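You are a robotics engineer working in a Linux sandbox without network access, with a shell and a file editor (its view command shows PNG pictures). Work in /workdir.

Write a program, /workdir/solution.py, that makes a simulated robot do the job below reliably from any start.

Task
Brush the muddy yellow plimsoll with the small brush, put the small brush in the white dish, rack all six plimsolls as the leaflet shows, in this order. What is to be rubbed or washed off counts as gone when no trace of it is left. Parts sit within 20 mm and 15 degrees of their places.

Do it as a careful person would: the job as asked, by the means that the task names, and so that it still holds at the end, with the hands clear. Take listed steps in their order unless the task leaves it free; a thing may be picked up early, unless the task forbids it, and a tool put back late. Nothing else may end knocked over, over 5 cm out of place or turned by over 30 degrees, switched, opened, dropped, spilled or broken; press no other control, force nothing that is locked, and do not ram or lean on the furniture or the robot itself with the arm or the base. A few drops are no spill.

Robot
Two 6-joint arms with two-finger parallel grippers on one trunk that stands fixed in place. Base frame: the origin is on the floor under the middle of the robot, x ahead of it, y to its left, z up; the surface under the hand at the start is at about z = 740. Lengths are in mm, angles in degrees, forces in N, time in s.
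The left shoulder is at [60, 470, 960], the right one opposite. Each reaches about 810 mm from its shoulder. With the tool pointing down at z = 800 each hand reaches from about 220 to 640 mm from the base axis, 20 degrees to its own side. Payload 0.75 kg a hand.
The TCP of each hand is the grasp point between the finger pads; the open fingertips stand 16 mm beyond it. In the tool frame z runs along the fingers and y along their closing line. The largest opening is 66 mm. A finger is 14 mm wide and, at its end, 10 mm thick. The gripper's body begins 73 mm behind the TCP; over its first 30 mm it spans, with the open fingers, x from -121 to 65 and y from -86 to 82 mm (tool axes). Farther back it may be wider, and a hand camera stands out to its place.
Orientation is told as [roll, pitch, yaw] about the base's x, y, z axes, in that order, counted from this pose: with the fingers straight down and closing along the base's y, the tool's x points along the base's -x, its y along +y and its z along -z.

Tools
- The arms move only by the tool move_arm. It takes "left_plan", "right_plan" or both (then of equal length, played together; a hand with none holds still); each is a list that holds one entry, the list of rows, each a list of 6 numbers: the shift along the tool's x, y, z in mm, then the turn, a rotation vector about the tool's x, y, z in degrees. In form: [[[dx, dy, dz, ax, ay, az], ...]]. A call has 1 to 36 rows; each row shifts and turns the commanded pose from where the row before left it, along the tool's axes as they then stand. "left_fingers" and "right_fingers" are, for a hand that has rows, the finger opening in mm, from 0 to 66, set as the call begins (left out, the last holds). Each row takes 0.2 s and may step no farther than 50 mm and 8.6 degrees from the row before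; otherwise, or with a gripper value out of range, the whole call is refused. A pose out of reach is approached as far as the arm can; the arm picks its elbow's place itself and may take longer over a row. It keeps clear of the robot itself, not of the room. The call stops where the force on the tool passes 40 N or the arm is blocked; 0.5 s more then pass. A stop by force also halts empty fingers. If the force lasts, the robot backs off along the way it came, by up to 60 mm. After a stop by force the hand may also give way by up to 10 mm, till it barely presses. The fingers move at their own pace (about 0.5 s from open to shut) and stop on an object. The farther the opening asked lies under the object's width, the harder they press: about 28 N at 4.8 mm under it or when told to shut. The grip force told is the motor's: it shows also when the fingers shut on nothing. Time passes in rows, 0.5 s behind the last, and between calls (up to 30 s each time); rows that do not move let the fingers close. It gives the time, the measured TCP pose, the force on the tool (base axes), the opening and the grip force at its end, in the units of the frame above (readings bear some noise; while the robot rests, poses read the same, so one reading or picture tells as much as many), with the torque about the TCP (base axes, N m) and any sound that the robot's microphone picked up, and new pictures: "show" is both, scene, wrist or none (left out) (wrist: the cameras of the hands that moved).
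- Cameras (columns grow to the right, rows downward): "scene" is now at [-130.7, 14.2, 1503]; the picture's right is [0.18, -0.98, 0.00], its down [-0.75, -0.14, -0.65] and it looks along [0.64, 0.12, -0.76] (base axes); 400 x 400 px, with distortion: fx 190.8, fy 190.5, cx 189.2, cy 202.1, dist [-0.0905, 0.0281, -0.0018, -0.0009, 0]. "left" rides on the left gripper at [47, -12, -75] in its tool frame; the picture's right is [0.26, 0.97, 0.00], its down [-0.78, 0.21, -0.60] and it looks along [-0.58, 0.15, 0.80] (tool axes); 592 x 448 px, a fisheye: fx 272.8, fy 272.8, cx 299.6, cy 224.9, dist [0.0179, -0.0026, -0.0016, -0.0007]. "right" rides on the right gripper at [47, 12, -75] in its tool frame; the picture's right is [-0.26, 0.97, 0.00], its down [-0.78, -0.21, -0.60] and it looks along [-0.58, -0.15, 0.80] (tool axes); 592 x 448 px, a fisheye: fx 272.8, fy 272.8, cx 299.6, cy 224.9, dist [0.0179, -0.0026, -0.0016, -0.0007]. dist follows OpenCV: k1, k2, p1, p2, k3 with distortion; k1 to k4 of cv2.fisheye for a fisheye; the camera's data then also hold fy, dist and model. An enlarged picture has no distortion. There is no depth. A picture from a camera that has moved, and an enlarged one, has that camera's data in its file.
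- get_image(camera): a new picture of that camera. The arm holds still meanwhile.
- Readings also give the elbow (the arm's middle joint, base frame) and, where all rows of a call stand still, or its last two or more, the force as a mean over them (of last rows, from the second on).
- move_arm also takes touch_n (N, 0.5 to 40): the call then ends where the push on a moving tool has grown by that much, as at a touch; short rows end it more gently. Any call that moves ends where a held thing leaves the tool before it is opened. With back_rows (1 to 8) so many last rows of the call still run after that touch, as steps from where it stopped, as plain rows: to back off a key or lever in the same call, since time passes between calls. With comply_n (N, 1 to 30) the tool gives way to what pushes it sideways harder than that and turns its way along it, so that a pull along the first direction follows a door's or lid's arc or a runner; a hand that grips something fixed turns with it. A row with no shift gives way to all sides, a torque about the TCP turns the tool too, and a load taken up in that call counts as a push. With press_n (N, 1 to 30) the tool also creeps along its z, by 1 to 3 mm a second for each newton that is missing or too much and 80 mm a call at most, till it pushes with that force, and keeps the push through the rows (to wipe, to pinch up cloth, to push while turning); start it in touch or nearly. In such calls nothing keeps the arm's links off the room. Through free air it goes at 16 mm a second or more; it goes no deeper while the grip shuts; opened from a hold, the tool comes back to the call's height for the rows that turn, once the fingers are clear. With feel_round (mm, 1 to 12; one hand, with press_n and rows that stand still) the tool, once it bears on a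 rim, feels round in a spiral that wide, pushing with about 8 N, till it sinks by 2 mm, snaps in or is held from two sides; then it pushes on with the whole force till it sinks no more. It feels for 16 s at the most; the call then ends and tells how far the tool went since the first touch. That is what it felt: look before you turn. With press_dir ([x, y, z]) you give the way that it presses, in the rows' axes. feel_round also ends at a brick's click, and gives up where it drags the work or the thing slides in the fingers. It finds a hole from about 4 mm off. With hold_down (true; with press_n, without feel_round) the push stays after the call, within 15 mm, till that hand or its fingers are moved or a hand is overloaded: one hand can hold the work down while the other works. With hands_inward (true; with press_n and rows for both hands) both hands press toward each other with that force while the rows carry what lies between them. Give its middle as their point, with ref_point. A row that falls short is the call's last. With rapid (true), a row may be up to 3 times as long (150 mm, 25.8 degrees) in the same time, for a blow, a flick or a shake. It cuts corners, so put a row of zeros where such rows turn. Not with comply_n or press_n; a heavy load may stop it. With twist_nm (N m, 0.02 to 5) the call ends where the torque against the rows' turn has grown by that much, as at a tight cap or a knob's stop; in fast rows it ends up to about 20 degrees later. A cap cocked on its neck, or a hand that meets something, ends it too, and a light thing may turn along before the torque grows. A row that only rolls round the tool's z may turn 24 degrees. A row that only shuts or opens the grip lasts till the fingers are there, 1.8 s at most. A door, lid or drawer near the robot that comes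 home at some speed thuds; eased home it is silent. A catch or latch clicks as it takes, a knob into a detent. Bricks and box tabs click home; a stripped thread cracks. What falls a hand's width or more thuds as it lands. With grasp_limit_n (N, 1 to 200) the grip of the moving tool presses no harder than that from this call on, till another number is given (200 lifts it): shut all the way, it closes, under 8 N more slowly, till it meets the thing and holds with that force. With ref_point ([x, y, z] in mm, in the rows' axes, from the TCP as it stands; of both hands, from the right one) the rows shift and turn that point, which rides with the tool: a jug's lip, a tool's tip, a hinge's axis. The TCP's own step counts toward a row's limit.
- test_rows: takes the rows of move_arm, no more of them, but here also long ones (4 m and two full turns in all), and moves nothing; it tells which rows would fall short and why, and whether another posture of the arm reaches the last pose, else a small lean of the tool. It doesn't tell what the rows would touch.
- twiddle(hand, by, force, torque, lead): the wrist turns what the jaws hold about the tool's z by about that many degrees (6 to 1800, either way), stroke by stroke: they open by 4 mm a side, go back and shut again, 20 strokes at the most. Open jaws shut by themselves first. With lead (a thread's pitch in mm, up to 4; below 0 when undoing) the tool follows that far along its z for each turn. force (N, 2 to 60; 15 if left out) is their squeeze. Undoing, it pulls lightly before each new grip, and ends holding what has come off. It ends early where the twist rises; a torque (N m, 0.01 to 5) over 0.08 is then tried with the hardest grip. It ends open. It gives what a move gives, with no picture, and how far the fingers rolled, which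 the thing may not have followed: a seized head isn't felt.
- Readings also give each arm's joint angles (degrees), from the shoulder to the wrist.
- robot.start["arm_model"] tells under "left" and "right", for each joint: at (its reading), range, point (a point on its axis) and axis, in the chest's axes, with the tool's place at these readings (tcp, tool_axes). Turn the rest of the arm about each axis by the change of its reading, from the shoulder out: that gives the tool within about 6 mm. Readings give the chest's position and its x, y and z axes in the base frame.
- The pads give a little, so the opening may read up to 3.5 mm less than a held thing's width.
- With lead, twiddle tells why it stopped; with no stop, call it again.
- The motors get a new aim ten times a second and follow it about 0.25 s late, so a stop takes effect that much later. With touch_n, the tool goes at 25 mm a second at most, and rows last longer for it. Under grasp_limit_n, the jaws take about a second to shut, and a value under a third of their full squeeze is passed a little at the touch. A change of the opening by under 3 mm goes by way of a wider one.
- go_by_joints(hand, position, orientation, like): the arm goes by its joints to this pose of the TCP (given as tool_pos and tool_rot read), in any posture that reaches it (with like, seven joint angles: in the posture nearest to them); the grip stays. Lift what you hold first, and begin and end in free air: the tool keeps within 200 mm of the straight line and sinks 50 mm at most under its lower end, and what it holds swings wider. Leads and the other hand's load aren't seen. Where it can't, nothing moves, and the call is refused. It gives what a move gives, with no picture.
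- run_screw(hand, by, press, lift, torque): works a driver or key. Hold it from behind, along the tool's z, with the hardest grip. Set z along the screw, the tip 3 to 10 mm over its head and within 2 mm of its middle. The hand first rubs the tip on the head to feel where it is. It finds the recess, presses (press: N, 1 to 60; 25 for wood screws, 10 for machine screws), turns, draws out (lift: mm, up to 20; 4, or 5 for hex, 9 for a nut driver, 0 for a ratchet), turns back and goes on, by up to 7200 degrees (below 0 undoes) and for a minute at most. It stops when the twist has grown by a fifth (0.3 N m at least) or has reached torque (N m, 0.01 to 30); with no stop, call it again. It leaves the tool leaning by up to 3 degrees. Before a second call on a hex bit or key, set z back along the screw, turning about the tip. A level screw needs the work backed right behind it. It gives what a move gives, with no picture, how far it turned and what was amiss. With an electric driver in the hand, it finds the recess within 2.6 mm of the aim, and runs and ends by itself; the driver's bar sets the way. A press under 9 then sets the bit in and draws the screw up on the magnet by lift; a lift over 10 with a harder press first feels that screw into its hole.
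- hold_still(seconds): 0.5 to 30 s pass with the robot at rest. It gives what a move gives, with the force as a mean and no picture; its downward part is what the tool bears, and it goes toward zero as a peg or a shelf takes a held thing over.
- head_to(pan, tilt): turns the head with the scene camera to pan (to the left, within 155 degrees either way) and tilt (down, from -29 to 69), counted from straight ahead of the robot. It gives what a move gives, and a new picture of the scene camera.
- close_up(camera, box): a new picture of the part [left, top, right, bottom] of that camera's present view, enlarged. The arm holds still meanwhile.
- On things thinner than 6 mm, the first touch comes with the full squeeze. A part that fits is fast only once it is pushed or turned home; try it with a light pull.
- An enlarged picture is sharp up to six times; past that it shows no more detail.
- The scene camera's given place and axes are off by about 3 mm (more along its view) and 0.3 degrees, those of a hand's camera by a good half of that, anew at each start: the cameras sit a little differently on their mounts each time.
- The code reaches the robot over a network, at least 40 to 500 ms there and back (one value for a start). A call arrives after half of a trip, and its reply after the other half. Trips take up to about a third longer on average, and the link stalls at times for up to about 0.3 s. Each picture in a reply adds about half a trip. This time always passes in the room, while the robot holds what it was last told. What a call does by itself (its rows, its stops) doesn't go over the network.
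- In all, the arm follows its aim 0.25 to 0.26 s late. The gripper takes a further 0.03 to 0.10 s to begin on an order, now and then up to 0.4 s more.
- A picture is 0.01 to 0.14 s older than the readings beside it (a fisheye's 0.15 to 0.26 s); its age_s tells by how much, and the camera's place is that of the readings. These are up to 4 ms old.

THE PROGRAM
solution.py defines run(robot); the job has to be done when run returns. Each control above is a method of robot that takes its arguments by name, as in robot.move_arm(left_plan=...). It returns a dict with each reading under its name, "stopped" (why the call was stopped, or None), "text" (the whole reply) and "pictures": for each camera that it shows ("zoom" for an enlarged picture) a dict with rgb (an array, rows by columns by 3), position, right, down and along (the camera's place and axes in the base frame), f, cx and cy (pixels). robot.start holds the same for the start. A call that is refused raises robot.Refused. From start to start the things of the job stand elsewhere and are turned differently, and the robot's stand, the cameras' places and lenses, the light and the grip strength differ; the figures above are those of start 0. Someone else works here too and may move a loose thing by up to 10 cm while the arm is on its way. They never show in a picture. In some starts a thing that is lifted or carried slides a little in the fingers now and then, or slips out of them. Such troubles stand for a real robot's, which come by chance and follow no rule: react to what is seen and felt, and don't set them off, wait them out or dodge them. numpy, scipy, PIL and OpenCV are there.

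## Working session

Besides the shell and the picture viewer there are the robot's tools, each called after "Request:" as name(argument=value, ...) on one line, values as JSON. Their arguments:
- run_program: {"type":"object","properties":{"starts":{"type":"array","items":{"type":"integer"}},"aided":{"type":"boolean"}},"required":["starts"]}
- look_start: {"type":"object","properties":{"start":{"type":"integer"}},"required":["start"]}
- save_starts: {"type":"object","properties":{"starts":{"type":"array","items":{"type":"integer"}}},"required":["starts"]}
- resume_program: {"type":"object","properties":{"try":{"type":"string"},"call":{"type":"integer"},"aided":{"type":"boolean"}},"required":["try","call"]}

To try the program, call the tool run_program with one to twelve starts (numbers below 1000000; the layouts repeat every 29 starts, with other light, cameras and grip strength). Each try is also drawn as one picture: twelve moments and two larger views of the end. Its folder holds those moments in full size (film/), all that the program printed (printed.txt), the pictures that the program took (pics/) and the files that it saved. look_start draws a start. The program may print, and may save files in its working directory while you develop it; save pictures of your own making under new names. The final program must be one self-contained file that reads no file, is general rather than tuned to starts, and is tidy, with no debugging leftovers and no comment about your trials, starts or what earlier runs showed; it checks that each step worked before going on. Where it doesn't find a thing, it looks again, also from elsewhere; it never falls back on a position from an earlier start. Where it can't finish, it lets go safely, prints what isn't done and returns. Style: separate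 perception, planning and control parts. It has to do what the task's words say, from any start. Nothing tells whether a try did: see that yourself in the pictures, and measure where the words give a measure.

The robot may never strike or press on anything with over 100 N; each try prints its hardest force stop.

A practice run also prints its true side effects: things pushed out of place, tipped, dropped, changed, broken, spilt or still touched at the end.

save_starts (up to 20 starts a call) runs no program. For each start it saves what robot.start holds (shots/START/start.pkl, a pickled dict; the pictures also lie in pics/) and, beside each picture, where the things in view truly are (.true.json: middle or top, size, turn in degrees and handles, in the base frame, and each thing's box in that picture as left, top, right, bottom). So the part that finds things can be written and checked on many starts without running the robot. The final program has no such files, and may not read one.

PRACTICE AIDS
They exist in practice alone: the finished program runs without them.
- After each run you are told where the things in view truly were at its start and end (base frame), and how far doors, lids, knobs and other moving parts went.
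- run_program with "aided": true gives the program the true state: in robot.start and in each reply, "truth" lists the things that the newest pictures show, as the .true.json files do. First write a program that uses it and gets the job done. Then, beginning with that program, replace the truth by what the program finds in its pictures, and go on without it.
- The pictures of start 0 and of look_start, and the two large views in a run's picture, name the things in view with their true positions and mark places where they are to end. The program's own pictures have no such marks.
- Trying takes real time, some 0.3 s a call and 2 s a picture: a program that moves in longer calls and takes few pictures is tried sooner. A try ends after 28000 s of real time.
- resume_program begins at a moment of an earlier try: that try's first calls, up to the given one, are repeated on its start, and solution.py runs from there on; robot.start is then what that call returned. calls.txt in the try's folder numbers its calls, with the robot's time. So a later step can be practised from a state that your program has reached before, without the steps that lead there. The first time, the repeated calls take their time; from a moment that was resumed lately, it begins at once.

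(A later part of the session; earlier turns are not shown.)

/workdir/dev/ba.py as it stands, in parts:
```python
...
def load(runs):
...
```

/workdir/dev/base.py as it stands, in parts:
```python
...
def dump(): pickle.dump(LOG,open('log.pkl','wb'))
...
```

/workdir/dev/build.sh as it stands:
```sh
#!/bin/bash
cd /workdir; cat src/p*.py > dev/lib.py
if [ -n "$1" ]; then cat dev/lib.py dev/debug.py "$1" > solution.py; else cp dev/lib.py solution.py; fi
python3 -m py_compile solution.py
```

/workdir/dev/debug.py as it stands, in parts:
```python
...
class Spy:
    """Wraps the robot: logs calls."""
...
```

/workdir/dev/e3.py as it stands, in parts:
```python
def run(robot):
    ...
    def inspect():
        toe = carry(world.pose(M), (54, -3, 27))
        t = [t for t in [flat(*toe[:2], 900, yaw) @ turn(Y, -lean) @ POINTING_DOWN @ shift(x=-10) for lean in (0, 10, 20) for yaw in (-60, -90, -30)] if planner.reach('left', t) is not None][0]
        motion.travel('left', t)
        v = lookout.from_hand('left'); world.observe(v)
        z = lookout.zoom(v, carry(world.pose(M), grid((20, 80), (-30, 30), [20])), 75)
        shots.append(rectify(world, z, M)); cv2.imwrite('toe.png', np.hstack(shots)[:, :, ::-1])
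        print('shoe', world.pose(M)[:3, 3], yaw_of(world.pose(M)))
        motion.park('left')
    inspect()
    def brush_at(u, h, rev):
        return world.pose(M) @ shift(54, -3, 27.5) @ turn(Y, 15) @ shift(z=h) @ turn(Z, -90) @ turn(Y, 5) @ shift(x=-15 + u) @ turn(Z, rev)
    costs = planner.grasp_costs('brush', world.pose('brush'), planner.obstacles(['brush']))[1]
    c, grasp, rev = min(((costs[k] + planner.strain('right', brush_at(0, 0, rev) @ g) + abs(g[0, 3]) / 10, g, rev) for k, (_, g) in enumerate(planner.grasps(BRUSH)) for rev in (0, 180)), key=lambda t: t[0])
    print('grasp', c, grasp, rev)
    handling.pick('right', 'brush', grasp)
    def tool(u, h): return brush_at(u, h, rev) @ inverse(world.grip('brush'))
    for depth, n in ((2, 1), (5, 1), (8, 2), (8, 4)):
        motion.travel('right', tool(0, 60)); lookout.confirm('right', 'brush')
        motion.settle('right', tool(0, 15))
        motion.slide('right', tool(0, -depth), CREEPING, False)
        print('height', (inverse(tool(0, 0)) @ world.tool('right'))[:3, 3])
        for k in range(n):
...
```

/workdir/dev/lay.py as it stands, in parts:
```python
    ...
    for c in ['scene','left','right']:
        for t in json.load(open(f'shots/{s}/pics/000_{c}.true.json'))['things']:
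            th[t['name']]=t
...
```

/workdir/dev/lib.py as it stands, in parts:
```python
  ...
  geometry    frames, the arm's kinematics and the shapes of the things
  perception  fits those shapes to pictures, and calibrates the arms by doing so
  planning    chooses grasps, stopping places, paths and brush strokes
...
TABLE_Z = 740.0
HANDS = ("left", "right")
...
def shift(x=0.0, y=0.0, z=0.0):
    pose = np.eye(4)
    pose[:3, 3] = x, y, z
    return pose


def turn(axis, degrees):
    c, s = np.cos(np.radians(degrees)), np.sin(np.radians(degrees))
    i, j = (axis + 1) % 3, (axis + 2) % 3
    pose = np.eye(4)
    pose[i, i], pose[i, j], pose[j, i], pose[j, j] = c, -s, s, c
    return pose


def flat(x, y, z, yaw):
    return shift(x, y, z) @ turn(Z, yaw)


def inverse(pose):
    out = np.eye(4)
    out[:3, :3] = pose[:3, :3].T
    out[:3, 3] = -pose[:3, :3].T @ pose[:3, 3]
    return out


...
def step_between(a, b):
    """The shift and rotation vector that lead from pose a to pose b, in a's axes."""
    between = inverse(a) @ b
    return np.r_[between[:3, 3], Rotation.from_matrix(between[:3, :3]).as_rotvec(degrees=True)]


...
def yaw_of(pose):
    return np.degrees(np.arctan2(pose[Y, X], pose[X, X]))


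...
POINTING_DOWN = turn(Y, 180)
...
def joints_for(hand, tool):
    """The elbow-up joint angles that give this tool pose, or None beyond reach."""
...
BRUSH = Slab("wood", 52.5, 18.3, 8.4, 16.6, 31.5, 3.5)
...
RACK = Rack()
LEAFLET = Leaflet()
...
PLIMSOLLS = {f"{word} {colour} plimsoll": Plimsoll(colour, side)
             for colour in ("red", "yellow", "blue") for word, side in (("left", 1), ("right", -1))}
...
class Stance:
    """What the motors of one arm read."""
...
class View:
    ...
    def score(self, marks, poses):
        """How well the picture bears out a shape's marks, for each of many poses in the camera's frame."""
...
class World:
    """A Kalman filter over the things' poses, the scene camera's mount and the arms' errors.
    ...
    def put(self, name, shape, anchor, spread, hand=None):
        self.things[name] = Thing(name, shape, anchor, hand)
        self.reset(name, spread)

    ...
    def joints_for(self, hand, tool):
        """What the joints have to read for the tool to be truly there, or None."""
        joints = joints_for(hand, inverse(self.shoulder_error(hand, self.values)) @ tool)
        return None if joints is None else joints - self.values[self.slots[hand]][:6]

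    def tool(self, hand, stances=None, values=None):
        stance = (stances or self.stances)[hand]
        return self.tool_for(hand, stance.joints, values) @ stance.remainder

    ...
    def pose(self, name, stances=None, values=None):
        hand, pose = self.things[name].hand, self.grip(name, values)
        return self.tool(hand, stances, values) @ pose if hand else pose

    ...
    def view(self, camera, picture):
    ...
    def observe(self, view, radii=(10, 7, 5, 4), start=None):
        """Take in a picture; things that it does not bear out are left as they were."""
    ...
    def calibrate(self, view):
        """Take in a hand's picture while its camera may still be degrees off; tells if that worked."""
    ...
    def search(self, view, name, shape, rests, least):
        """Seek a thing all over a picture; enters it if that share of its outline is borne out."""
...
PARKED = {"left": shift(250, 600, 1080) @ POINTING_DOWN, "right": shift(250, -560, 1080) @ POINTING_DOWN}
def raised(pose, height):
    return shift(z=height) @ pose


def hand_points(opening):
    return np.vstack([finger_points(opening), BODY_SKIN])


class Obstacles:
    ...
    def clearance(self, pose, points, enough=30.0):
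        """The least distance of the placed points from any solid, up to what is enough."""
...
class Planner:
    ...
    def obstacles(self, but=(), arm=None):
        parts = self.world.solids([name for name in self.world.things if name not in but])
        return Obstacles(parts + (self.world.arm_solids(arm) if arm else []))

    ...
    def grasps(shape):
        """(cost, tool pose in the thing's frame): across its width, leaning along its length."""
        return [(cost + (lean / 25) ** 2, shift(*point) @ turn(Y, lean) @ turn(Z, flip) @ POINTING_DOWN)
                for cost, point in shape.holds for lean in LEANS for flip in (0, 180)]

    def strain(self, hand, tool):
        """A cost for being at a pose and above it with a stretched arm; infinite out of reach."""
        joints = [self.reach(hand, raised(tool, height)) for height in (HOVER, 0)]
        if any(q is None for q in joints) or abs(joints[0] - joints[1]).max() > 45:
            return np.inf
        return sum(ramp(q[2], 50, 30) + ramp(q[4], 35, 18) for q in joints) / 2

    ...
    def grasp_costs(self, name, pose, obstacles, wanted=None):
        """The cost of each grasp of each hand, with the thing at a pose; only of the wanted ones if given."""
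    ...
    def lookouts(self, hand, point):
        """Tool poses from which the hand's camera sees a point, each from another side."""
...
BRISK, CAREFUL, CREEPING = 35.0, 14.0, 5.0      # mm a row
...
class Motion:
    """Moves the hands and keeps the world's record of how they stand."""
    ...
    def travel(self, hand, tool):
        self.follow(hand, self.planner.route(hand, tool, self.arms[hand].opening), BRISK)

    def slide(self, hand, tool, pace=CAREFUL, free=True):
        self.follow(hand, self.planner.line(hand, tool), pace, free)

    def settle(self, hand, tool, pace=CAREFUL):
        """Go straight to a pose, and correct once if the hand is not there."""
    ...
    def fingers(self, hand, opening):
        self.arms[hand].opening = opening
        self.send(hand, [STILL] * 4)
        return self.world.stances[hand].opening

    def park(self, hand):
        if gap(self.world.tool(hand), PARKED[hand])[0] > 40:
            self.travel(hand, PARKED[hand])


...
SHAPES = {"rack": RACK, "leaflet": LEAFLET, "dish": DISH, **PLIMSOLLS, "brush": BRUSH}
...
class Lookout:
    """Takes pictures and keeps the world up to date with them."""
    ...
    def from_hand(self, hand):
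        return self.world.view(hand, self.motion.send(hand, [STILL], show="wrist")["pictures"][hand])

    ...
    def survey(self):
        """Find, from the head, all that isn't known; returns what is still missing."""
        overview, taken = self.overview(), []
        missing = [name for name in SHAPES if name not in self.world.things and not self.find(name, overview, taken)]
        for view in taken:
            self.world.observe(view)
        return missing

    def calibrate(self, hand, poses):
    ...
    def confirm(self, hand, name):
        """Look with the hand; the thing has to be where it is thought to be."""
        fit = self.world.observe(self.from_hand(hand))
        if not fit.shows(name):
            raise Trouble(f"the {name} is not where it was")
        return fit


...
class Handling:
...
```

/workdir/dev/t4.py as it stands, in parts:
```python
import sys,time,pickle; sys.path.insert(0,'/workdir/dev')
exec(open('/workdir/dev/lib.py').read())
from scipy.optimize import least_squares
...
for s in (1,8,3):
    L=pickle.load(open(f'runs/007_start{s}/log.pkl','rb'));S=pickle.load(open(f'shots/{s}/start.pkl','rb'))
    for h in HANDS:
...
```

Request:
run_program(starts=[11], aided=true)

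```text
start 11: the program crashed; ended at 94 s after 30 calls; force stops 0; side effects: none; picture: runs/013_start11/film.png
truly, at the start (base frame, mm): small brush middle [571.0, -155.0, 756.0], turned -11.0 degrees; muddy yellow plimsoll middle [311.0, 79.0, 763.0], turned -179.0 degrees; dish top [496.0, -288.0, 744.0], turned -114.0 degrees; left red plimsoll middle [297.0, -205.0, 763.0], turned 3.0 degrees; right red plimsoll middle [285.0, 355.0, 763.0], turned -167.0 degrees; right yellow plimsoll middle [313.0, 198.0, 763.0], turned -161.0 degrees; left blue plimsoll middle [293.0, -37.0, 763.0], turned 179.0 degrees; right blue plimsoll middle [406.0, 460.0, 763.0], turned -15.0 degrees; white dish middle [496.0, -288.0, 748.0], turned -114.0 degrees
truly, at the end (base frame, mm): small brush middle [571.0, -155.0, 756.0], turned -11.0 degrees; muddy yellow plimsoll middle [311.0, 79.0, 763.0], turned -179.0 degrees; dish top [496.0, -288.0, 744.0], turned -114.0 degrees; left red plimsoll middle [297.0, -205.0, 763.0], turned 3.0 degrees; right red plimsoll middle [285.0, 355.0, 763.0], turned -167.0 degrees; right yellow plimsoll middle [313.0, 198.0, 763.0], turned -161.0 degrees; left blue plimsoll middle [293.0, -37.0, 763.0], turned 179.0 degrees; right blue plimsoll middle [406.0, 460.0, 763.0], turned -15.0 degrees
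 0.6, 0.8] w 66.5 g 0.0 
  obs 12 right rack:104/119 dish:76/76 lrp:93/96 rrp:71/96 lyp:64/97 ryp:66/98 lbp:90/99 rbp:21/48 brush:43/43
  #24 t75 right rows 18 pos [257.6, -249.7, 923.5] F [2.9, 2.7, -2.2] w 66.5 g 0.1 
     miss [-0.6 -0.8 -0.4] q [ 47.  -5. 123.   1.  63.  48.] run [-0.2 -0.3 -0.   0.2 -0.  99.7] lag [-0.27 -0.9  -0.3   0.26  0.1  -0.03]
  #25 t76 right rows 1 pos [257.6, -249.7, 923.5] F [2.7, 2.7, -1.5] w 66.5 g 0.1 
  obs 13 right dish:94/94 lrp:61/61 lbp:51/59 brush:31/32
  #26 t81 right rows 15 pos [251.8, -558.5, 1077.7] F [1.2, 0.3, -4.2] w 66.5 g 0.0 
     miss [-0.5  1.2 -0.6] q [-26. -27. 113.   1.  95. -27.] run [-73.5 -22.2 -10.4   0.   32.8 -74.9] lag [-0.35 -0.58 -0.97  0.13  0.25 -0.17]
  #27 t86 left rows 24 pos [254.7, 67.9, 906.1] F [-3.4, 6.4, 0.8] w 66.1 g 0.0 
     miss [-0.5  0.5 -0.1] q [63. 21. 91.  2. 66.  3.] run [ 98.5  46.3 -19.4  -0.3 -27.5  38.4] lag [ 0.07 -0.02 -1.1  -0.04 -0.04  0.11]
  #28 t87 left rows 1 pos [254.7, 67.8, 906.1] F [-4.1, 6.3, 0.4] w 66.1 g 0.1 
  obs 14 left rack:109/113 dish:94/94 lrp:35/36 lyp:63/68 ryp:90/98 lbp:66/71 brush:14/14
shoe [312.2  80.9 740.2] -179.11176334025402
  #30 t94 left rows 23 pos [254.6, 596.1, 1085.3] F [4.7, 3.2, 2.8] w 66.1 g 0.1 
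     miss [ 0.7 -1.1  1.4] q [-35. -25. 110.   2.  94. -36.] run [-98.6 -45.7  18.4   0.3  27.8 -38.6] lag [-0.3  -1.01  0.42  0.04 -0.3  -0.06]
grasp inf [[-1.  0.  0.  0.]
 [ 0.  1.  0.  0.]
 [-0.  0. -1. 24.]
 [ 0.  0.  0.  1.]] 0
Traceback (most recent call last):
  File "solution.py", line 1354, in run
    handling.pick('right', 'brush', grasp)
    ~~~~~~~~~~~~~^^^^^^^^^^^^^^^^^^^^^^^^^
  File "solution.py", line 1243, in pick
    self.grip(hand, name, grasp)
    ~~~~~~~~~^^^^^^^^^^^^^^^^^^^
  File "solution.py", line 1232, in grip
    motion.travel(hand, raised(world.pose(name) @ grasp, HOVER))
    ~~~~~~~~~~~~~^^^^^^^^^^^^^^^^^^^^^^^^^^^^^^^^^^^^^^^^^^^^^^^
  File "solution.py", line 1111, in travel
    self.follow(hand, self.planner.route(hand, tool, self.arms[hand].opening), BRISK)
                      ~~~~~~~~~~~~~~~~~~^^^^^^^^^^^^^^^^^^^^^^^^^^^^^^^^^^^^^
  File "solution.py", line 975, in route
    raise Trouble(f"the {hand} hand can't reach that far")
<run_path>.Trouble: the right hand can't reach that far
```

```bash
cd /workdir; sed -n '/^shoe/,$p' runs/013_start11/printed.txt | grep -v miss | cut -c1-160 | head -120
```

```text
shoe [312.2  80.9 740.2] -179.11176334025402
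  #30 t94 left rows 23 pos [254.6, 596.1, 1085.3] F [4.7, 3.2, 2.8] w 66.1 g 0.1 
grasp inf [[-1.  0.  0.  0.]
 [ 0.  1.  0.  0.]
 [-0.  0. -1. 24.]
 [ 0.  0.  0.  1.]] 0
Traceback (most recent call last):
  File "solution.py", line 1354, in run
    handling.pick('right', 'brush', grasp)
    ~~~~~~~~~~~~~^^^^^^^^^^^^^^^^^^^^^^^^^
  File "solution.py", line 1243, in pick
    self.grip(hand, name, grasp)
    ~~~~~~~~~^^^^^^^^^^^^^^^^^^^
  File "solution.py", line 1232, in grip
    motion.travel(hand, raised(world.pose(name) @ grasp, HOVER))
    ~~~~~~~~~~~~~^^^^^^^^^^^^^^^^^^^^^^^^^^^^^^^^^^^^^^^^^^^^^^^
  File "solution.py", line 1111, in travel
    self.follow(hand, self.planner.route(hand, tool, self.arms[hand].opening), BRISK)
                      ~~~~~~~~~~~~~~~~~~^^^^^^^^^^^^^^^^^^^^^^^^^^^^^^^^^^^^^
  File "solution.py", line 975, in route
    raise Trouble(f"the {hand} hand can't reach that far")
<run_path>.Trouble: the right hand can't reach that far
```

View /workdir/runs/013_start11/toe.png

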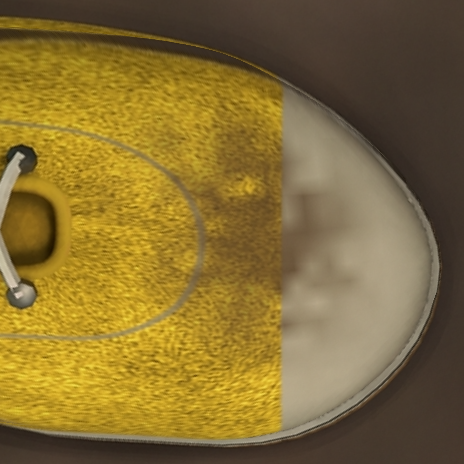

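```bash
cd /workdir; cat > dev/t5.py <<'E'
import sys,time,pickle,json; sys.path.insert(0,'/workdir/dev')
exec(open('/workdir/dev/lib.py').read())
LAY={}
for s in range(29):
    S=pickle.load(open(f'shots/{s}/start.pkl','rb'));w=World();w.stances={h:Stance(S,h) for h in HANDS}
    v=w.view('scene',S['pictures']['scene']);th={}
    for c in ['scene','left','right']:
        for t in json.load(open(f'shots/{s}/pics/000_{c}.true.json'))['things']:
            if 'centre' in t: th[t['name'].replace('muddy','left')]=t
    G=[shift(x,y,740) for x in np.arange(382,700,50) for y in np.arange(-200,400,50)]
    sc=v.score(RACK.marks[:3],inverse(v.pose)@np.array(G));k=np.argsort(-sc)
    L={'rack':G[k[0]]}
    if 'plimsoll leaflet' in th:
        t=th['plimsoll leaflet'];L['leaflet']=flat(*t['centre'][:2],740,t['yaw']+90)@shift(-85)
    else:
        G2=[flat(x,y,740,a) for x in np.arange(560,760,6) for y in np.arange(-100,400,8) for a in (-8,-4,0,4,8)]
        L['leaflet']=G2[np.argmax(v.score(LEAFLET.marks,inverse(v.pose)@np.array(G2)))]
    t=th.get('white dish',dict(centre=[520,-250],yaw=-90));L['dish']=flat(*t['centre'][:2],740,t['yaw']+90)
    t=th['small brush'];L['brush']=flat(*t['centre'][:2],740,t['yaw'])
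    for n in PLIMSOLLS:
        t=th.get(n);
        if t is None: print('no',n);t=dict(centre=[370,560],yaw=0)
        L[n]=flat(*t['centre'][:2],740,t['yaw'])
    LAY[s]=L
    print(s,L['rack'][:2,3],sc[k[:2]].round(2),'leaflet',L['leaflet'][:2,3].round(),round(yaw_of(L['leaflet'])),'plimsoll leaflet' in th,'brush rel',(L['brush']-L['rack'])[:2,3],round(yaw_of(L['brush'])))
pickle.dump(LAY,open('dev/layouts.pkl','wb'))
E
OMP_NUM_THREADS=1 python3 dev/t5.py
```

```text
0 [532. 200.] [1.75 1.24] leaflet [578. 148.] -4 False brush rel [  -9. -298.] 12
1 [532. 200.] [1.67 1.14] leaflet [634. 104.] 5 True brush rel [  -2. -319.] -16
2 [532. 200.] [1.72 1.16] leaflet [693. 185.] -9 True brush rel [ -29. -331.] 0
3 [482. 250.] [1.72 1.22] leaflet [652. 175.] 2 True brush rel [   1. -194.] 13
4 [532. 200.] [1.7  1.17] leaflet [663. 277.] -1 True brush rel [ -48. -305.] -25
5 [532. 200.] [2.01 1.42] leaflet [734.  92.] 8 False brush rel [ -45. -312.] -8
6 [482. 250.] [1.71 1.18] leaflet [660. 294.] -2 True brush rel [  58. -291.] -10
7 [532. 200.] [1.25 0.97] leaflet [650.  84.] 8 False brush rel [ -19. -310.] -10
8 [582.  50.] [1.67 1.26] leaflet [752. 100.] 0 False brush rel [ -28. -187.] 9
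9 [532. 200.] [1.76 1.21] leaflet [668. 220.] 8 False brush rel [  69. -315.] 6
10 [532. 200.] [1.51 1.09] leaflet [578. 164.] 8 False brush rel [  81. -333.] -24
11 [482. 150.] [1.37 0.97] leaflet [566. 172.] 8 False brush rel [  89. -305.] -11
12 [482.  50.] [1.75 1.26] leaflet [641. 115.] 5 True brush rel [  68. -300.] -32
13 [532. 200.] [1.26 0.91] leaflet [734. 140.] 0 False brush rel [ -14. -306.] -15
14 [532. 200.] [1.75 1.25] leaflet [614. 244.] -8 False brush rel [  48. -342.] 1
15 [482. 150.] [1.49 1.05] leaflet [614. 132.] 4 False brush rel [ 115. -313.] 3
16 [532. 200.] [1.72 1.24] leaflet [692.  76.] 0 False brush rel [  31. -296.] 10
17 [532. 200.] [1.33 1.07] leaflet [608. 228.] 4 False brush rel [  65. -300.] 13
18 [532. 200.] [1.94 1.33] leaflet [626. 188.] -4 False brush rel [ -43. -301.] -17
19 [482. 150.] [1.77 1.2 ] leaflet [632. 126.] -7 True brush rel [  84. -312.] -13
20 [532. 200.] [1.18 0.84] leaflet [712. 206.] -3 True brush rel [  71. -297.] -4
21 [532. 200.] [1.8  1.25] leaflet [668. 188.] 8 False brush rel [  45. -360.] -12
22 [532. 200.] [1.93 1.33] leaflet [620. 191.] -3 True brush rel [  51. -319.] 20
23 [482.  50.] [1.78 1.2 ] leaflet [666.  65.] -4 True brush rel [  56. -308.] 14
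24 [532. 200.] [1.65 1.14] leaflet [623. 226.] 8 True brush rel [  23. -308.] -15
25 [482. 150.] [2.08 1.46] leaflet [587.  49.] 1 True brush rel [  14. -286.] -15
26 [532. 200.] [1.31 0.94] leaflet [674. 164.] 0 False brush rel [  -5. -333.] -39
27 [532. 200.] [1.76 1.19] leaflet [686. 172.] 0 False brush rel [ -29. -310.] 12
28 [532. 200.] [1.71 1.17] leaflet [584. 212.] 8 False brush rel [  -3. -308.] 1
```

```bash
cd /workdir; cat > dev/harness.py <<'E'
import sys,time,pickle,json; sys.path.insert(0,'/workdir/dev')
exec(open('/workdir/dev/lib.py').read())
np.set_printoptions(precision=1,suppress=True,linewidth=190)
LAY=pickle.load(open('/workdir/dev/layouts.pkl','rb'))
def stance(hand,tool,opening=66):
    s=Stance.__new__(Stance);s.tool=tool;s.joints=joints_for(hand,tool);s.opening=opening;s.remainder=np.eye(4);return s
def make(s):
    w=World();w.stances={h:stance(h,PARKED[h]) for h in HANDS}
    for n,p in LAY[s].items():
        if n=='leaflet': p=p.copy();p[0,3]=max(p[0,3],LAY[s]['rack'][0,3]+92)
        w.put(n,SHAPES[n],p,w.SET_DOWN)
    return w,Planner(w)
E
cat > dev/t6.py <<'E'
exec(open('/workdir/dev/harness.py').read())
M='left yellow plimsoll'
for s in range(29):
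    w,pl=make(s)
    c=pl.grasp_costs('brush',w.pose('brush'),pl.obstacles(['brush']))
    best=[]
    for k,(_,g) in enumerate(pl.grasps(BRUSH)):
        if np.isfinite(c[1,k]):
            for b in range(-180,180,30):
                t=w.pose(M)@shift(54,-3,27.5)@turn(Y,15)@turn(Z,b)@g
                best.append((c[1,k]+pl.strain('right',t),k,b))
    sh=[pl.grasp_costs(n,w.pose(n),pl.obstacles([n])).min(1) for n in PLIMSOLLS]
    print(s,(LAY[s]['brush']-LAY[s]['rack'])[:2,3],round(yaw_of(LAY[s]['brush'])),c.min(1),np.isfinite(c).sum(1),np.array(min(best)) if best else None,*sh)
E
dev/build.sh; OMP_NUM_THREADS=1 python3 dev/t6.py
```

```text
0 [  -9. -298.] 12 [inf inf] [0 0] None [inf  0.] [0.1 inf] [ 0. inf] [ 0. inf] [0.  0.1] [0.1 inf]
1 [  -2. -319.] -16 [inf 4.6] [0 2] [  inf    1. -180.] [inf  0.] [ 0. inf] [ 0. inf] [ 0. inf] [0.  0.3] [0.1 inf]
2 [ -29. -331.] 0 [inf  0.] [ 0 42] [  1.1  62.  -90. ] [inf  0.] [0.1 inf] [ 0. inf] [ 0. inf] [0.  0.1] [ 0. inf]
3 [   1. -194.] 13 [inf inf] [0 0] None [inf  0.] [0.3 inf] [ 0. inf] [0.1 inf] [0.  0.1] [0.1 inf]
4 [ -48. -305.] -25 [inf 5.6] [0 1] [  inf   75. -180.] [0.2 0. ] [ 0. inf] [ 0. inf] [ 0. inf] [0.  0.7] [0.1 inf]
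5 [ -45. -312.] -8 [inf inf] [0 0] None [inf  0.] [ 0. inf] [ 0. inf] [inf inf] [0.  0.7] [0.1 inf]
6 [  58. -291.] -10 [inf inf] [0 0] None [0. 0.] [0.2 inf] [ 0. inf] [0.1 inf] [0. 0.] [0.1 inf]
7 [ -19. -310.] -10 [inf inf] [0 0] None [inf  0.] [0.1 inf] [ 0. inf] [ 0. inf] [0. 0.] [0.1 inf]
8 [ -28. -187.] 9 [inf inf] [0 0] None [inf  0.] [ 0. inf] [0.5 0.3] [ 0. inf] [inf  0.] [ 0. inf]
9 [  69. -315.] 6 [inf 5.7] [0 2] [   5.7   62.  -120. ] [inf  0.] [0.1 inf] [ 0. inf] [ 0. inf] [0. 0.] [0.1 inf]
10 [  81. -333.] -24 [inf inf] [0 0] None [inf  0.] [ 0. inf] [ 0. inf] [ 0. inf] [0. 0.] [ 0. inf]
11 [  89. -305.] -11 [inf inf] [0 0] None [inf  0.] [0.1 inf] [0.  0.8] [ 0. inf] [0.1 0. ] [0.2 inf]
12 [  68. -300.] -32 [inf 0.6] [0 7] [   0.6   75.  -180. ] [inf 0.1] [ 0. inf] [0. 0.] [ 0. inf] [inf  0.] [0.1 inf]
13 [ -14. -306.] -15 [inf inf] [0 0] None [1. 0.] [ 0. inf] [ 0. inf] [ 0. inf] [0.  0.3] [ 0. inf]
14 [  48. -342.] 1 [inf 0.4] [ 0 18] [   0.4   22.  -150. ] [0.9 0. ] [0.1 inf] [ 0. inf] [ 0. inf] [0.  0.1] [0.1 inf]
15 [ 115. -313.] 3 [inf 2.3] [0 2] [  3.  80. -90.] [inf  0.] [0.2 inf] [ 0. inf] [ 0. inf] [0.9 0. ] [0.1 inf]
16 [  31. -296.] 10 [inf inf] [0 0] None [1.3 0. ] [ 0. inf] [ 0. inf] [ 0. inf] [0.  0.2] [ 0. inf]
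17 [  65. -300.] 13 [inf inf] [0 0] None [inf  0.] [0.2 inf] [ 0. inf] [ 0. inf] [0.1 0. ] [0.2 inf]
18 [ -43. -301.] -17 [inf inf] [0 0] None [inf  0.] [0.1 inf] [0.1 inf] [ 0. inf] [0.  0.1] [0.2 inf]
19 [  84. -312.] -13 [inf 6.5] [0 1] [  inf   76. -180.] [inf  0.] [0.1 inf] [ 0. inf] [ 0. inf] [0. 0.] [0.1 inf]
20 [  71. -297.] -4 [inf inf] [0 0] None [1.4 0. ] [ 0. inf] [ 0. inf] [ 0. inf] [ 0. inf] [0.1 inf]
21 [  45. -360.] -12 [inf 0.3] [ 0 21] [   1.8   62.  -120. ] [1.3 0. ] [ 0. inf] [ 0. inf] [ 0. inf] [0.  0.3] [0.1 inf]
22 [  51. -319.] 20 [inf 0.5] [ 0 13] [   1.8   62.  -120. ] [inf  0.] [0.1 inf] [ 0. inf] [ 0. inf] [0.1 0.1] [0.1 inf]
23 [  56. -308.] 14 [inf 6.5] [0 1] [   6.5   62.  -180. ] [inf 0.1] [ 0. inf] [0.1 0. ] [0.  1.5] [inf  0.] [ 0. inf]
24 [  23. -308.] -15 [inf inf] [0 0] None [0.8 0. ] [0.1 inf] [ 0. inf] [ 0. inf] [0.  0.1] [0.1 inf]
25 [  14. -286.] -15 [inf inf] [0 0] None [inf  0.] [0.1 inf] [ 0. inf] [ 0. inf] [0. 0.] [0.1 inf]
26 [  -5. -333.] -39 [inf 0.2] [ 0 20] [  inf    0. -180.] [inf  0.] [ 0. inf] [ 0. inf] [ 0. inf] [0.1 0. ] [0.1 inf]
27 [ -29. -310.] 12 [inf 4.7] [0 4] [   4.7   66.  -120. ] [inf  0.] [0.1 inf] [ 0. inf] [ 0. inf] [0.1 0. ] [ 0. inf]
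28 [  -3. -308.] 1 [inf inf] [0 0] None [inf  0.] [0.2 inf] [ 0. inf] [ 0. inf] [0.  0.1] [4.4 inf]
```

```bash
cd /workdir; python3 - <<'E'
s=open('dev/e3.py').read()
a=s.index("    def brush_at(");b=s.index("    print('grasp'")
s=s[:a]+'''    def brush_at(u, h, b):
        return world.pose(M) @ shift(54, 0, 27.5) @ turn(Y, 15) @ shift(z=h) @ turn(Z, b) @ shift(x=u)
    costs = planner.grasp_costs('brush', world.pose('brush'), planner.obstacles(['brush']))[1]
    c, grasp, rev = min(((costs[k] + max(planner.strain('right', brush_at(u, 0, rev) @ g) for u in (-18, 18)) + abs(g[0, 3]) / 15, g, rev) for k, (_, g) in enumerate(planner.grasps(BRUSH)) for rev in range(-180, 180, 15)), key=lambda t: t[0])
'''+s[b:]
s=s.replace("for yaw in (-60, -90, -30)","for yaw in (-60, -90, -30)").replace("@ shift(x=-10)","@ shift(x=-5)")
open('dev/e3.py','w').write(s)
E
dev/build.sh dev/e3.py
```

```text
(no output)
```

Request:
run_program(starts=[2], aided=true)

```text
start 2: the program ran to its end; ended at 301 s after 100 calls; force stops 0; side effects: br brush is still touched; picture: runs/014_start2/film.png
truly, at the start (base frame, mm): small brush middle [503.0, -131.0, 756.0], turned 0.0 degrees; muddy yellow plimsoll middle [348.0, 166.0, 763.0], turned 173.0 degrees; dish top [427.0, -253.0, 744.0], turned -90.0 degrees; left red plimsoll middle [342.0, -143.0, 763.0], turned -10.0 degrees; right red plimsoll middle [360.0, 397.0, 763.0], turned 179.0 degrees; right yellow plimsoll middle [360.0, 252.0, 763.0], turned 178.0 degrees; left blue plimsoll middle [337.0, 22.0, 763.0], turned 174.0 degrees; right blue plimsoll middle [437.0, 589.0, 763.0], turned 24.0 degrees; white dish middle [427.0, -253.0, 748.0], turned -90.0 degrees; plimsoll leaflet middle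 [777.0, 172.0, 873.0], turned -99.0 degrees
truly, at the end (base frame, mm): small brush middle [254.0, -557.0, 1066.0], turned 0.0 degrees; muddy yellow plimsoll middle [349.0, 167.0, 763.0], turned 172.0 degrees; dish top [427.0, -253.0, 744.0], turned -90.0 degrees; left red plimsoll middle [342.0, -143.0, 763.0], turned -10.0 degrees; right red plimsoll middle [360.0, 397.0, 763.0], turned 179.0 degrees; right yellow plimsoll middle [360.0, 252.0, 763.0], turned 178.0 degrees; left blue plimsoll middle [337.0, 22.0, 763.0], turned 174.0 degrees; right blue plimsoll middle [437.0, 589.0, 763.0], turned 24.0 degrees
 9.1] q [ 74.  55.  62. -32.  34.  22.] run [-0.  -8.5 19.  -6.6 -8.8  9. ] lag [ 0.48 -1.81  0.56 -0.18  0.03  0.05]
height [-4.8 -8.4  4.1]
  #90 t270 right rows 8 pos [296.4, 176.3, 789.4] F [-5.3, -17.7, 6.2] w 34.8 g 32.7 
     miss [-4.1  3.3  6.4] q [ 75.  64.  43. -25.  43.  12.] run [  0.2   9.4 -18.3   7.1   8.9  -8.9] lag [-0.2  -0.27 -0.25  0.36  0.13  0.03]
height [-1.4  3.4  1.5]
  #91 t272 right rows 11 pos [296.9, 143.4, 790.0] F [4.5, 15.0, -1.6] w 34.8 g 32.9 
     miss [8.2 3.7 9.3] q [ 74.  55.  61. -32.  34.  22.] run [-0.1 -8.5 19.  -6.7 -8.7  9. ] lag [ 0.39 -2.02  0.98 -0.13 -0.19 -0.16]
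height [-5.7 -8.2  4.5]
  #92 t275 right rows 8 pos [295.9, 176.9, 788.9] F [-5.2, -17.2, 6.4] w 34.8 g 32.9 
     miss [-4.6  3.9  5.9] q [ 75.  64.  42. -25.  43.  12.] run [  0.2   9.2 -17.9   7.1   8.7  -9.1] lag [-0.17 -0.55  0.34 -0.27 -0.22  0.48]
height [-1.5  4.1  2. ]
  #93 t277 right rows 11 pos [296.8, 142.7, 790.0] F [5.1, 16.6, -1.4] w 34.8 g 32.8 
     miss [8.1 3.  9.3] q [ 74.  55.  61. -33.  34.  22.] run [-0.  -8.8 19.6 -7.3 -9.   9.4] lag [ 0.41 -1.89  0.72  0.05 -0.13 -0.43]
height [-5.1 -8.4  4.2]
  #94 t278 right rows 1 pos [296.8, 142.6, 790.0] F [4.4, 15.0, -0.4] w 34.8 g 32.8 
  obs 28 right rack:44/86 lrp:0/12 rrp:15/20 lyp:17/17 rbp:3/11 brush:24/26 grip [-0.8  1.2  1.   0.3  0.3  0.5]
  #95 t282 right rows 10 pos [277.2, 155.7, 839.8] F [0.8, 0.7, -6.6] w 34.8 g 33.0 
     miss [ 0.2 -2.5 -6.9] q [ 76.  53.  54. -26.  45.  15.] run [ 2.1 -2.4 -7.4  6.6 10.5 -7.7] lag [ 0.26 -2.73 -0.54  0.36  0.04 -0.45]
  #96 t289 right rows 32 pos [249.5, -553.7, 1078.2] F [5.7, -1.5, 3.3] w 34.8 g 33.0 
     miss [0.5 1.3 1. ] q [-24. -27. 113.   0.  97. -30.] run [-100.9  -80.2   58.6   26.6   51.8  -44.6] lag [-0.65 -0.84  0.    0.37  0.23 -0.46]
  #97 t294 left rows 20 pos [294.8, 167.8, 903.6] F [-4.5, 5.3, 0.0] w 66.0 g 0.1 
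     miss [-0.7 -0.2 -0.3] q [ 52.  11. 107.   1.  61. -12.] run [ 86.5  35.5  -2.9   0.2 -32.7  26.5] lag [ 0.08 -0.19 -0.85 -0.09 -0.12  0.07]
  #98 t294 left rows 1 pos [294.9, 167.6, 903.7] F [-4.1, 5.4, 0.8] w 66.0 g 0.0 
  obs 29 left rack:129/135 dish:62/62 lrp:34/34 lyp:64/74 ryp:92/101 lbp:61/68 grip [-0.8  1.1  1.   0.3  0.3  0.5]
shoe [350.5 166.1 740.4] 172.53929383320818
  #100 t301 left rows 20 pos [253.6, 601.4, 1083.0] F [4.4, 2.5, 1.6] w 66.0 g 0.2 
     miss [-0.4  1.6 -0.3] q [-35. -24. 109.   1.  94. -38.] run [-86.4 -34.9   2.3  -0.   32.7 -26.3] lag [ 0.06 -0.9   0.06  0.01 -0.1   0.02]
```

```bash
cd /workdir; sed -n '/^shoe/,$p' runs/014_start2/printed.txt | grep -v miss | cut -c1-130 | head -130
```

```text
shoe [349.3 165.2 740.2] 173.61418937320946
  #30 t94 left rows 20 pos [252.9, 600.0, 1082.7] F [5.4, 2.9, 3.6] w 66.0 g 0.1 
grasp 2.453365531036951 [[ -0.9   0.    0.5 -15. ]
 [  0.    1.    0.    0. ]
 [ -0.5   0.   -0.9  24. ]
 [  0.    0.    0.    1. ]] -105
  #31 t102 right rows 23 pos [490.6, -131.8, 829.6] F [-5.9, -5.1, 2.0] w 53.1 g 0.0 
  #32 t102 right rows 1 pos [490.7, -131.7, 829.6] F [-3.9, -4.3, 3.7] w 53.1 g 0.1 
  obs 15 right rack:21/21 dish:41/42 brush:60/60
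  #33 t105 right rows 7 pos [494.6, -137.1, 798.2] F [0.1, 1.2, 2.8] w 53.1 g 0.0 
  #34 t106 right rows 1 pos [494.5, -137.2, 798.0] F [1.6, 0.9, 2.5] w 53.1 g 0.1 
  obs 16 right dish:37/41 lrp:0/15 brush:60/60
  #35 t109 right rows 7 pos [496.3, -136.9, 761.7] F [-5.1, -5.2, 3.4] w 53.1 g 0.1 
  #36 t110 right rows 4 pos [496.5, -136.0, 761.8] F [-5.4, -3.7, 2.0] w 34.8 g 32.7 
  #37 t113 right rows 11 pos [494.8, -136.9, 826.9] F [0.5, -0.6, -5.9] w 34.8 g 32.7 
  #38 t114 right rows 1 pos [494.9, -136.7, 827.3] F [1.6, -0.3, -6.1] w 34.8 g 32.7 
  obs 17 right rack:14/17 dish:41/43 brush:27/27 grip [ 1.3  0.8 -1.5 -0.4 -0.   0.2]
  #39 t119 right rows 17 pos [274.4, 154.8, 845.6] F [-4.1, -15.2, 1.7] w 34.8 g 32.9 
  #40 t120 right rows 1 pos [274.4, 154.9, 845.7] F [-3.0, -13.3, 1.2] w 34.8 g 32.6 
  obs 18 right rack:35/89 lyp:65/66 brush:27/27 grip [ 1.1  0.9 -0.2 -0.3 -0.5  0.5]
  #41 t123 right rows 8 pos [288.8, 154.4, 805.4] F [-3.9, -14.5, 2.8] w 34.8 g 32.7 
  #42 t125 right rows 8 pos [293.6, 154.6, 790.2] F [-3.9, -12.8, 3.6] w 34.8 g 33.0 
height [-0.4 -2.1  0.4]
  #43 t127 right rows 6 pos [298.5, 171.9, 790.6] F [-5.0, -17.6, 3.2] w 34.8 g 33.7 
height [-0.3 -0.9  1. ]
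  #44 t129 right rows 10 pos [293.2, 137.7, 790.9] F [5.7, 16.7, -4.3] w 34.8 g 33.3 
height [-2.4 -7.5  1. ]
  #45 t130 right rows 1 pos [293.2, 137.6, 791.0] F [6.1, 16.2, -4.4] w 34.8 g 32.6 
  obs 19 right rack:42/82 rrp:15/26 lyp:13/13 rbp:6/13 brush:26/27 grip [ 0.5  0.8  0.5 -0.2 -0.1  0.3]
  #46 t134 right rows 10 pos [277.4, 156.2, 845.8] F [1.6, 3.3, -6.1] w 34.8 g 33.4 
  #47 t141 right rows 32 pos [249.9, -554.9, 1078.6] F [5.9, -2.0, 2.7] w 34.8 g 32.8 
  #48 t146 left rows 20 pos [295.0, 167.4, 904.0] F [-5.0, 5.6, -0.8] w 66.0 g 0.2 
  #49 t146 left rows 1 pos [295.1, 167.3, 904.1] F [-4.7, 6.3, 0.6] w 66.0 g 0.0 
  obs 20 left rack:130/135 dish:62/62 lrp:34/34 lyp:69/75 ryp:89/98 lbp:62/68 grip [ 0.5  0.8  0.5 -0.2 -0.1  0.3]
shoe [349.4 165.4 740.3] 173.49792954090233
  #51 t153 left rows 20 pos [253.5, 598.7, 1082.8] F [5.0, 3.3, 3.0] w 66.0 g 0.1 
  #52 t160 right rows 32 pos [276.9, 155.3, 844.2] F [-3.0, -14.5, 0.8] w 34.8 g 32.7 
  #53 t161 right rows 1 pos [276.9, 155.4, 844.3] F [-3.7, -13.8, 2.3] w 34.8 g 33.1 
  obs 21 right rack:33/87 lyp:65/66 brush:26/27 grip [ 0.7  0.9  0.2 -0.2 -0.2  0.4]
  #54 t164 right rows 8 pos [292.4, 154.8, 805.5] F [-1.8, -3.4, 3.2] w 34.8 g 32.9 
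  #55 t165 right rows 5 pos [288.0, 155.2, 804.1] F [-1.4, -6.9, 1.6] w 34.8 g 33.2 
  #56 t168 right rows 9 pos [293.5, 156.6, 789.6] F [-3.1, -7.6, 6.6] w 34.8 g 32.8 
height [-1.6 -1.1  1.3]
  #57 t170 right rows 6 pos [296.7, 172.9, 789.9] F [-5.7, -16.6, 5.6] w 34.8 g 32.8 
height [-0.3  1.3  0.8]
  #58 t172 right rows 11 pos [294.1, 140.9, 790.0] F [6.1, 15.9, -3.8] w 34.8 g 32.8 
height [-4.5 -6.9  3.1]
  #59 t173 right rows 1 pos [294.1, 140.8, 790.0] F [5.9, 15.1, -3.8] w 34.8 g 32.9 
  obs 22 right rack:40/80 rrp:16/23 lyp:17/17 rbp:5/13 brush:27/27 grip [ 0.1  0.9  0.9 -0.1  0.1  0.3]
  #60 t176 right rows 9 pos [274.9, 154.1, 840.9] F [0.2, 1.2, -6.3] w 34.8 g 32.9 
  #61 t184 right rows 32 pos [248.6, -554.8, 1077.6] F [5.7, -1.6, 2.2] w 34.8 g 32.6 
  #62 t188 left rows 20 pos [295.3, 166.0, 905.0] F [-3.2, 4.9, -0.8] w 66.0 g 0.2 
  #63 t189 left rows 1 pos [295.3, 165.8, 905.0] F [-3.6, 5.5, 0.9] w 66.0 g 0.1 
  obs 23 left rack:130/136 dish:62/62 lrp:34/34 lyp:67/73 ryp:89/98 lbp:62/68 grip [ 0.1  0.9  0.9 -0.1  0.1  0.3]
shoe [349.6 165.6 740.3] 173.29229008627
  #65 t195 left rows 20 pos [252.8, 599.5, 1082.7] F [5.3, 3.5, 2.9] w 66.0 g 0.1 
  #66 t203 right rows 32 pos [277.4, 157.1, 846.6] F [-2.6, -12.3, 1.4] w 34.8 g 32.3 
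  #67 t203 right rows 1 pos [277.4, 157.3, 846.6] F [-2.0, -11.3, 1.7] w 34.8 g 32.7 
  obs 24 right rack:35/89 lyp:66/67 brush:25/26 grip [-0.   1.   0.1  0.   0.1  0.6]
  #68 t206 right rows 8 pos [290.8, 155.6, 804.6] F [-4.3, -13.0, 2.4] w 34.8 g 33.2 
  #69 t209 right rows 9 pos [296.0, 159.5, 789.6] F [-5.5, -12.8, 4.8] w 34.8 g 33.6 
height [-3.6 -2.1  3. ]
  #70 t211 right rows 7 pos [298.1, 175.0, 790.1] F [-5.5, -16.9, 3.9] w 34.8 g 33.2 
height [-1.5  0.8  1.6]
  #71 t214 right rows 12 pos [295.3, 142.9, 789.9] F [5.5, 16.1, -3.0] w 34.8 g 32.8 
height [-5.5 -7.2  4. ]
  #72 t216 right rows 9 pos [296.3, 175.2, 789.7] F [-5.0, -16.9, 5.3] w 34.8 g 33.0 
height [-1.1  2.6  1.3]
  #73 t219 right rows 11 pos [295.5, 142.6, 790.1] F [5.0, 15.6, -3.1] w 34.8 g 33.3 
height [-5.4 -7.5  3.8]
  #74 t220 right rows 1 pos [295.5, 142.5, 790.2] F [4.4, 15.7, -2.3] w 34.8 g 33.1 
  obs 25 right rack:42/81 lrp:0/11 rrp:16/20 lyp:17/17 rbp:4/12 brush:22/26 grip [-0.4  1.   0.8  0.1  0.3  0.4]
  #75 t224 right rows 10 pos [275.4, 156.1, 842.3] F [0.6, 0.6, -5.8] w 34.8 g 33.0 
  #76 t231 right rows 32 pos [248.3, -554.1, 1078.1] F [5.7, -1.6, 3.5] w 34.8 g 33.6 
  #77 t235 left rows 20 pos [295.1, 167.2, 904.0] F [-3.7, 4.1, 0.3] w 66.0 g 0.1 
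  #78 t236 left rows 1 pos [295.1, 167.1, 904.0] F [-2.9, 4.2, 0.5] w 66.0 g 0.1 
  obs 26 left rack:128/134 dish:62/62 lrp:34/34 lyp:65/72 ryp:92/101 lbp:62/68 grip [-0.4  1.   0.8  0.1  0.3  0.4]
shoe [349.9 165.8 740.4] 173.06423967064998
  #80 t242 left rows 20 pos [252.5, 600.6, 1083.1] F [4.0, 3.7, 3.7] w 66.0 g 0.0 
  #81 t250 right rows 32 pos [277.3, 160.0, 850.2] F [-1.6, -8.7, 1.9] w 34.8 g 33.1 
  #82 t250 right rows 1 pos [277.2, 160.1, 850.1] F [-2.1, -7.7, 1.4] w 34.8 g 32.8 
  obs 27 right rack:37/91 lyp:67/69 brush:26/26 grip [-0.3  1.1  0.2  0.3  0.4  0.6]
  #83 t254 right rows 8 pos [289.2, 160.1, 809.5] F [0.4, 3.0, 2.7] w 34.8 g 33.1 
  #84 t255 right rows 5 pos [288.6, 156.4, 803.4] F [-1.9, -2.4, 1.8] w 34.8 g 33.5 
  #85 t258 right rows 9 pos [295.7, 158.5, 789.4] F [-3.8, -12.9, 7.3] w 34.8 g 33.0 
height [-2.1 -2.1  2.3]
  #86 t260 right rows 7 pos [299.3, 176.0, 790.3] F [-5.8, -16.0, 6.3] w 34.8 g 32.8 
height [-2.2  0.4  1.9]
  #87 t262 right rows 11 pos [296.6, 142.6, 790.1] F [4.3, 16.0, -2.0] w 34.8 g 32.9 
height [-5.1 -8.3  4. ]
  #88 t264 right rows 8 pos [297.1, 175.8, 789.5] F [-4.4, -13.6, 6.5] w 34.8 g 33.2 
height [-1.2  2.6  1.5]
  #89 t267 right rows 11 pos [296.7, 142.4, 789.8] F [3.2, 5.0, -1.3] w 34.8 g 32.8 
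height [-4.8 -8.4  4.1]
  #90 t270 right rows 8 pos [296.4, 176.3, 789.4] F [-5.3, -17.7, 6.2] w 34.8 g 32.7 
height [-1.4  3.4  1.5]
  #91 t272 right rows 11 pos [296.9, 143.4, 790.0] F [4.5, 15.0, -1.6] w 34.8 g 32.9 
height [-5.7 -8.2  4.5]
  #92 t275 right rows 8 pos [295.9, 176.9, 788.9] F [-5.2, -17.2, 6.4] w 34.8 g 32.9 
height [-1.5  4.1  2. ]
  #93 t277 right rows 11 pos [296.8, 142.7, 790.0] F [5.1, 16.6, -1.4] w 34.8 g 32.8 
height [-5.1 -8.4  4.2]
  #94 t278 right rows 1 pos [296.8, 142.6, 790.0] F [4.4, 15.0, -0.4] w 34.8 g 32.8 
  obs 28 right rack:44/86 lrp:0/12 rrp:15/20 lyp:17/17 rbp:3/11 brush:24/26 grip [-0.8  1.2  1.   0.3  0.3  0.5]
  #95 t282 right rows 10 pos [277.2, 155.7, 839.8] F [0.8, 0.7, -6.6] w 34.8 g 33.0 
  #96 t289 right rows 32 pos [249.5, -553.7, 1078.2] F [5.7, -1.5, 3.3] w 34.8 g 33.0 
  #97 t294 left rows 20 pos [294.8, 167.8, 903.6] F [-4.5, 5.3, 0.0] w 66.0 g 0.1 
  #98 t294 left rows 1 pos [294.9, 167.6, 903.7] F [-4.1, 5.4, 0.8] w 66.0 g 0.0 
  obs 29 left rack:129/135 dish:62/62 lrp:34/34 lyp:64/74 ryp:92/101 lbp:61/68 grip [-0.8  1.1  1.   0.3  0.3  0.5]
shoe [350.5 166.1 740.4] 172.53929383320818
  #100 t301 left rows 20 pos [253.6, 601.4, 1083.0] F [4.4, 2.5, 1.6] w 66.0 g 0.2 
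```

View /workdir/runs/014_start2/toe.png

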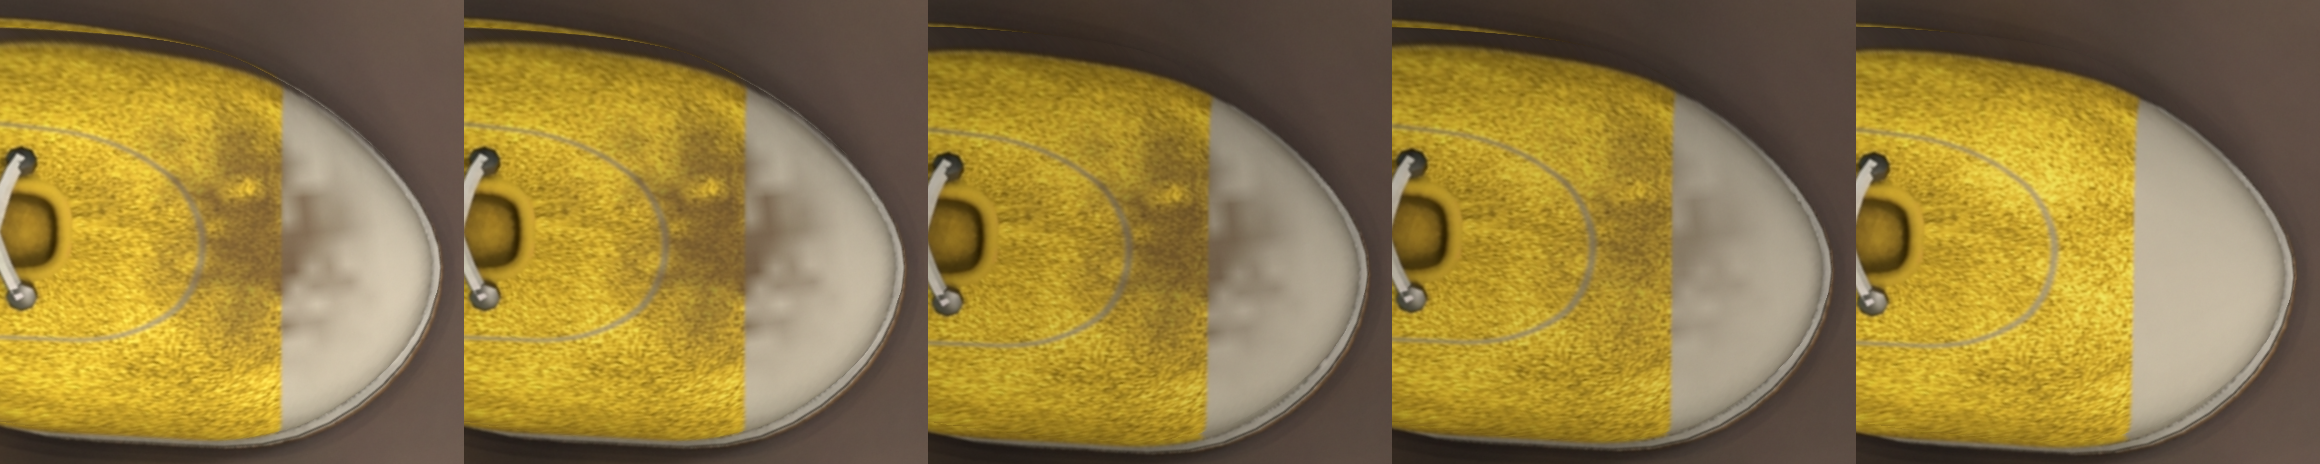

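```bash
cd /workdir; cp runs/014_start2/toe.png dev/toe_ref.png; cat > dev/e4.py <<'E'

def run(robot):
    robot = Spy(robot)
    world = World(); planner = Planner(world); motion = Motion(robot, world, planner)
    lookout = Lookout(robot, world, motion); handling = Handling(world, planner, motion, lookout)
    for h in HANDS: motion.park(h)
    print('missing', lookout.survey())
    lookout.calibrate('right', planner.lookouts('right', world.pose('left red plimsoll')[:3, 3]))
    h = 'right'
    def relook():
        old = world.pose('brush'); del world.things['brush']
        v = lookout.from_hand(h); print('found', world.search(v, 'brush', BRUSH, [shift(z=TABLE_Z)], 0.6)); world.observe(v)
        print('MOVED', step_between(old, world.pose('brush')))
    for opening, depth, move in ((0, 5, (0, -15)), (0, 10, (0, -15)), (40, 8, (0, -15)), (0, 8, (25, 0))):
        motion.fingers(h, opening)
        tip = world.pose('brush') @ shift(0, 0, 31.5) @ turn(Z, 90) @ turn(Y, 15) @ POINTING_DOWN @ shift(z=-16)
        print('clear', planner.obstacles(['brush']).clearance(tip, hand_points(opening)))
        motion.travel(h, raised(tip, 60)); lookout.confirm(h, 'brush')
        tip = world.pose('brush') @ shift(0, 0, 31.5) @ turn(Z, 90) @ turn(Y, 15) @ POINTING_DOWN @ shift(z=-16)
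        motion.settle(h, raised(tip, 12))
        motion.slide(h, raised(tip, -depth), CREEPING, False)
        print('height', (world.tool(h) - tip)[:3, 3])
        motion.slide(h, shift(*move) @ raised(tip, -depth), CREEPING, False)
        print('height', (world.tool(h) - tip)[:3, 3])
        motion.slide(h, raised(world.tool(h), 70))
        motion.fingers(h, 66)
        relook()
E
dev/build.sh dev/e4.py
```

```text
(no output)
```

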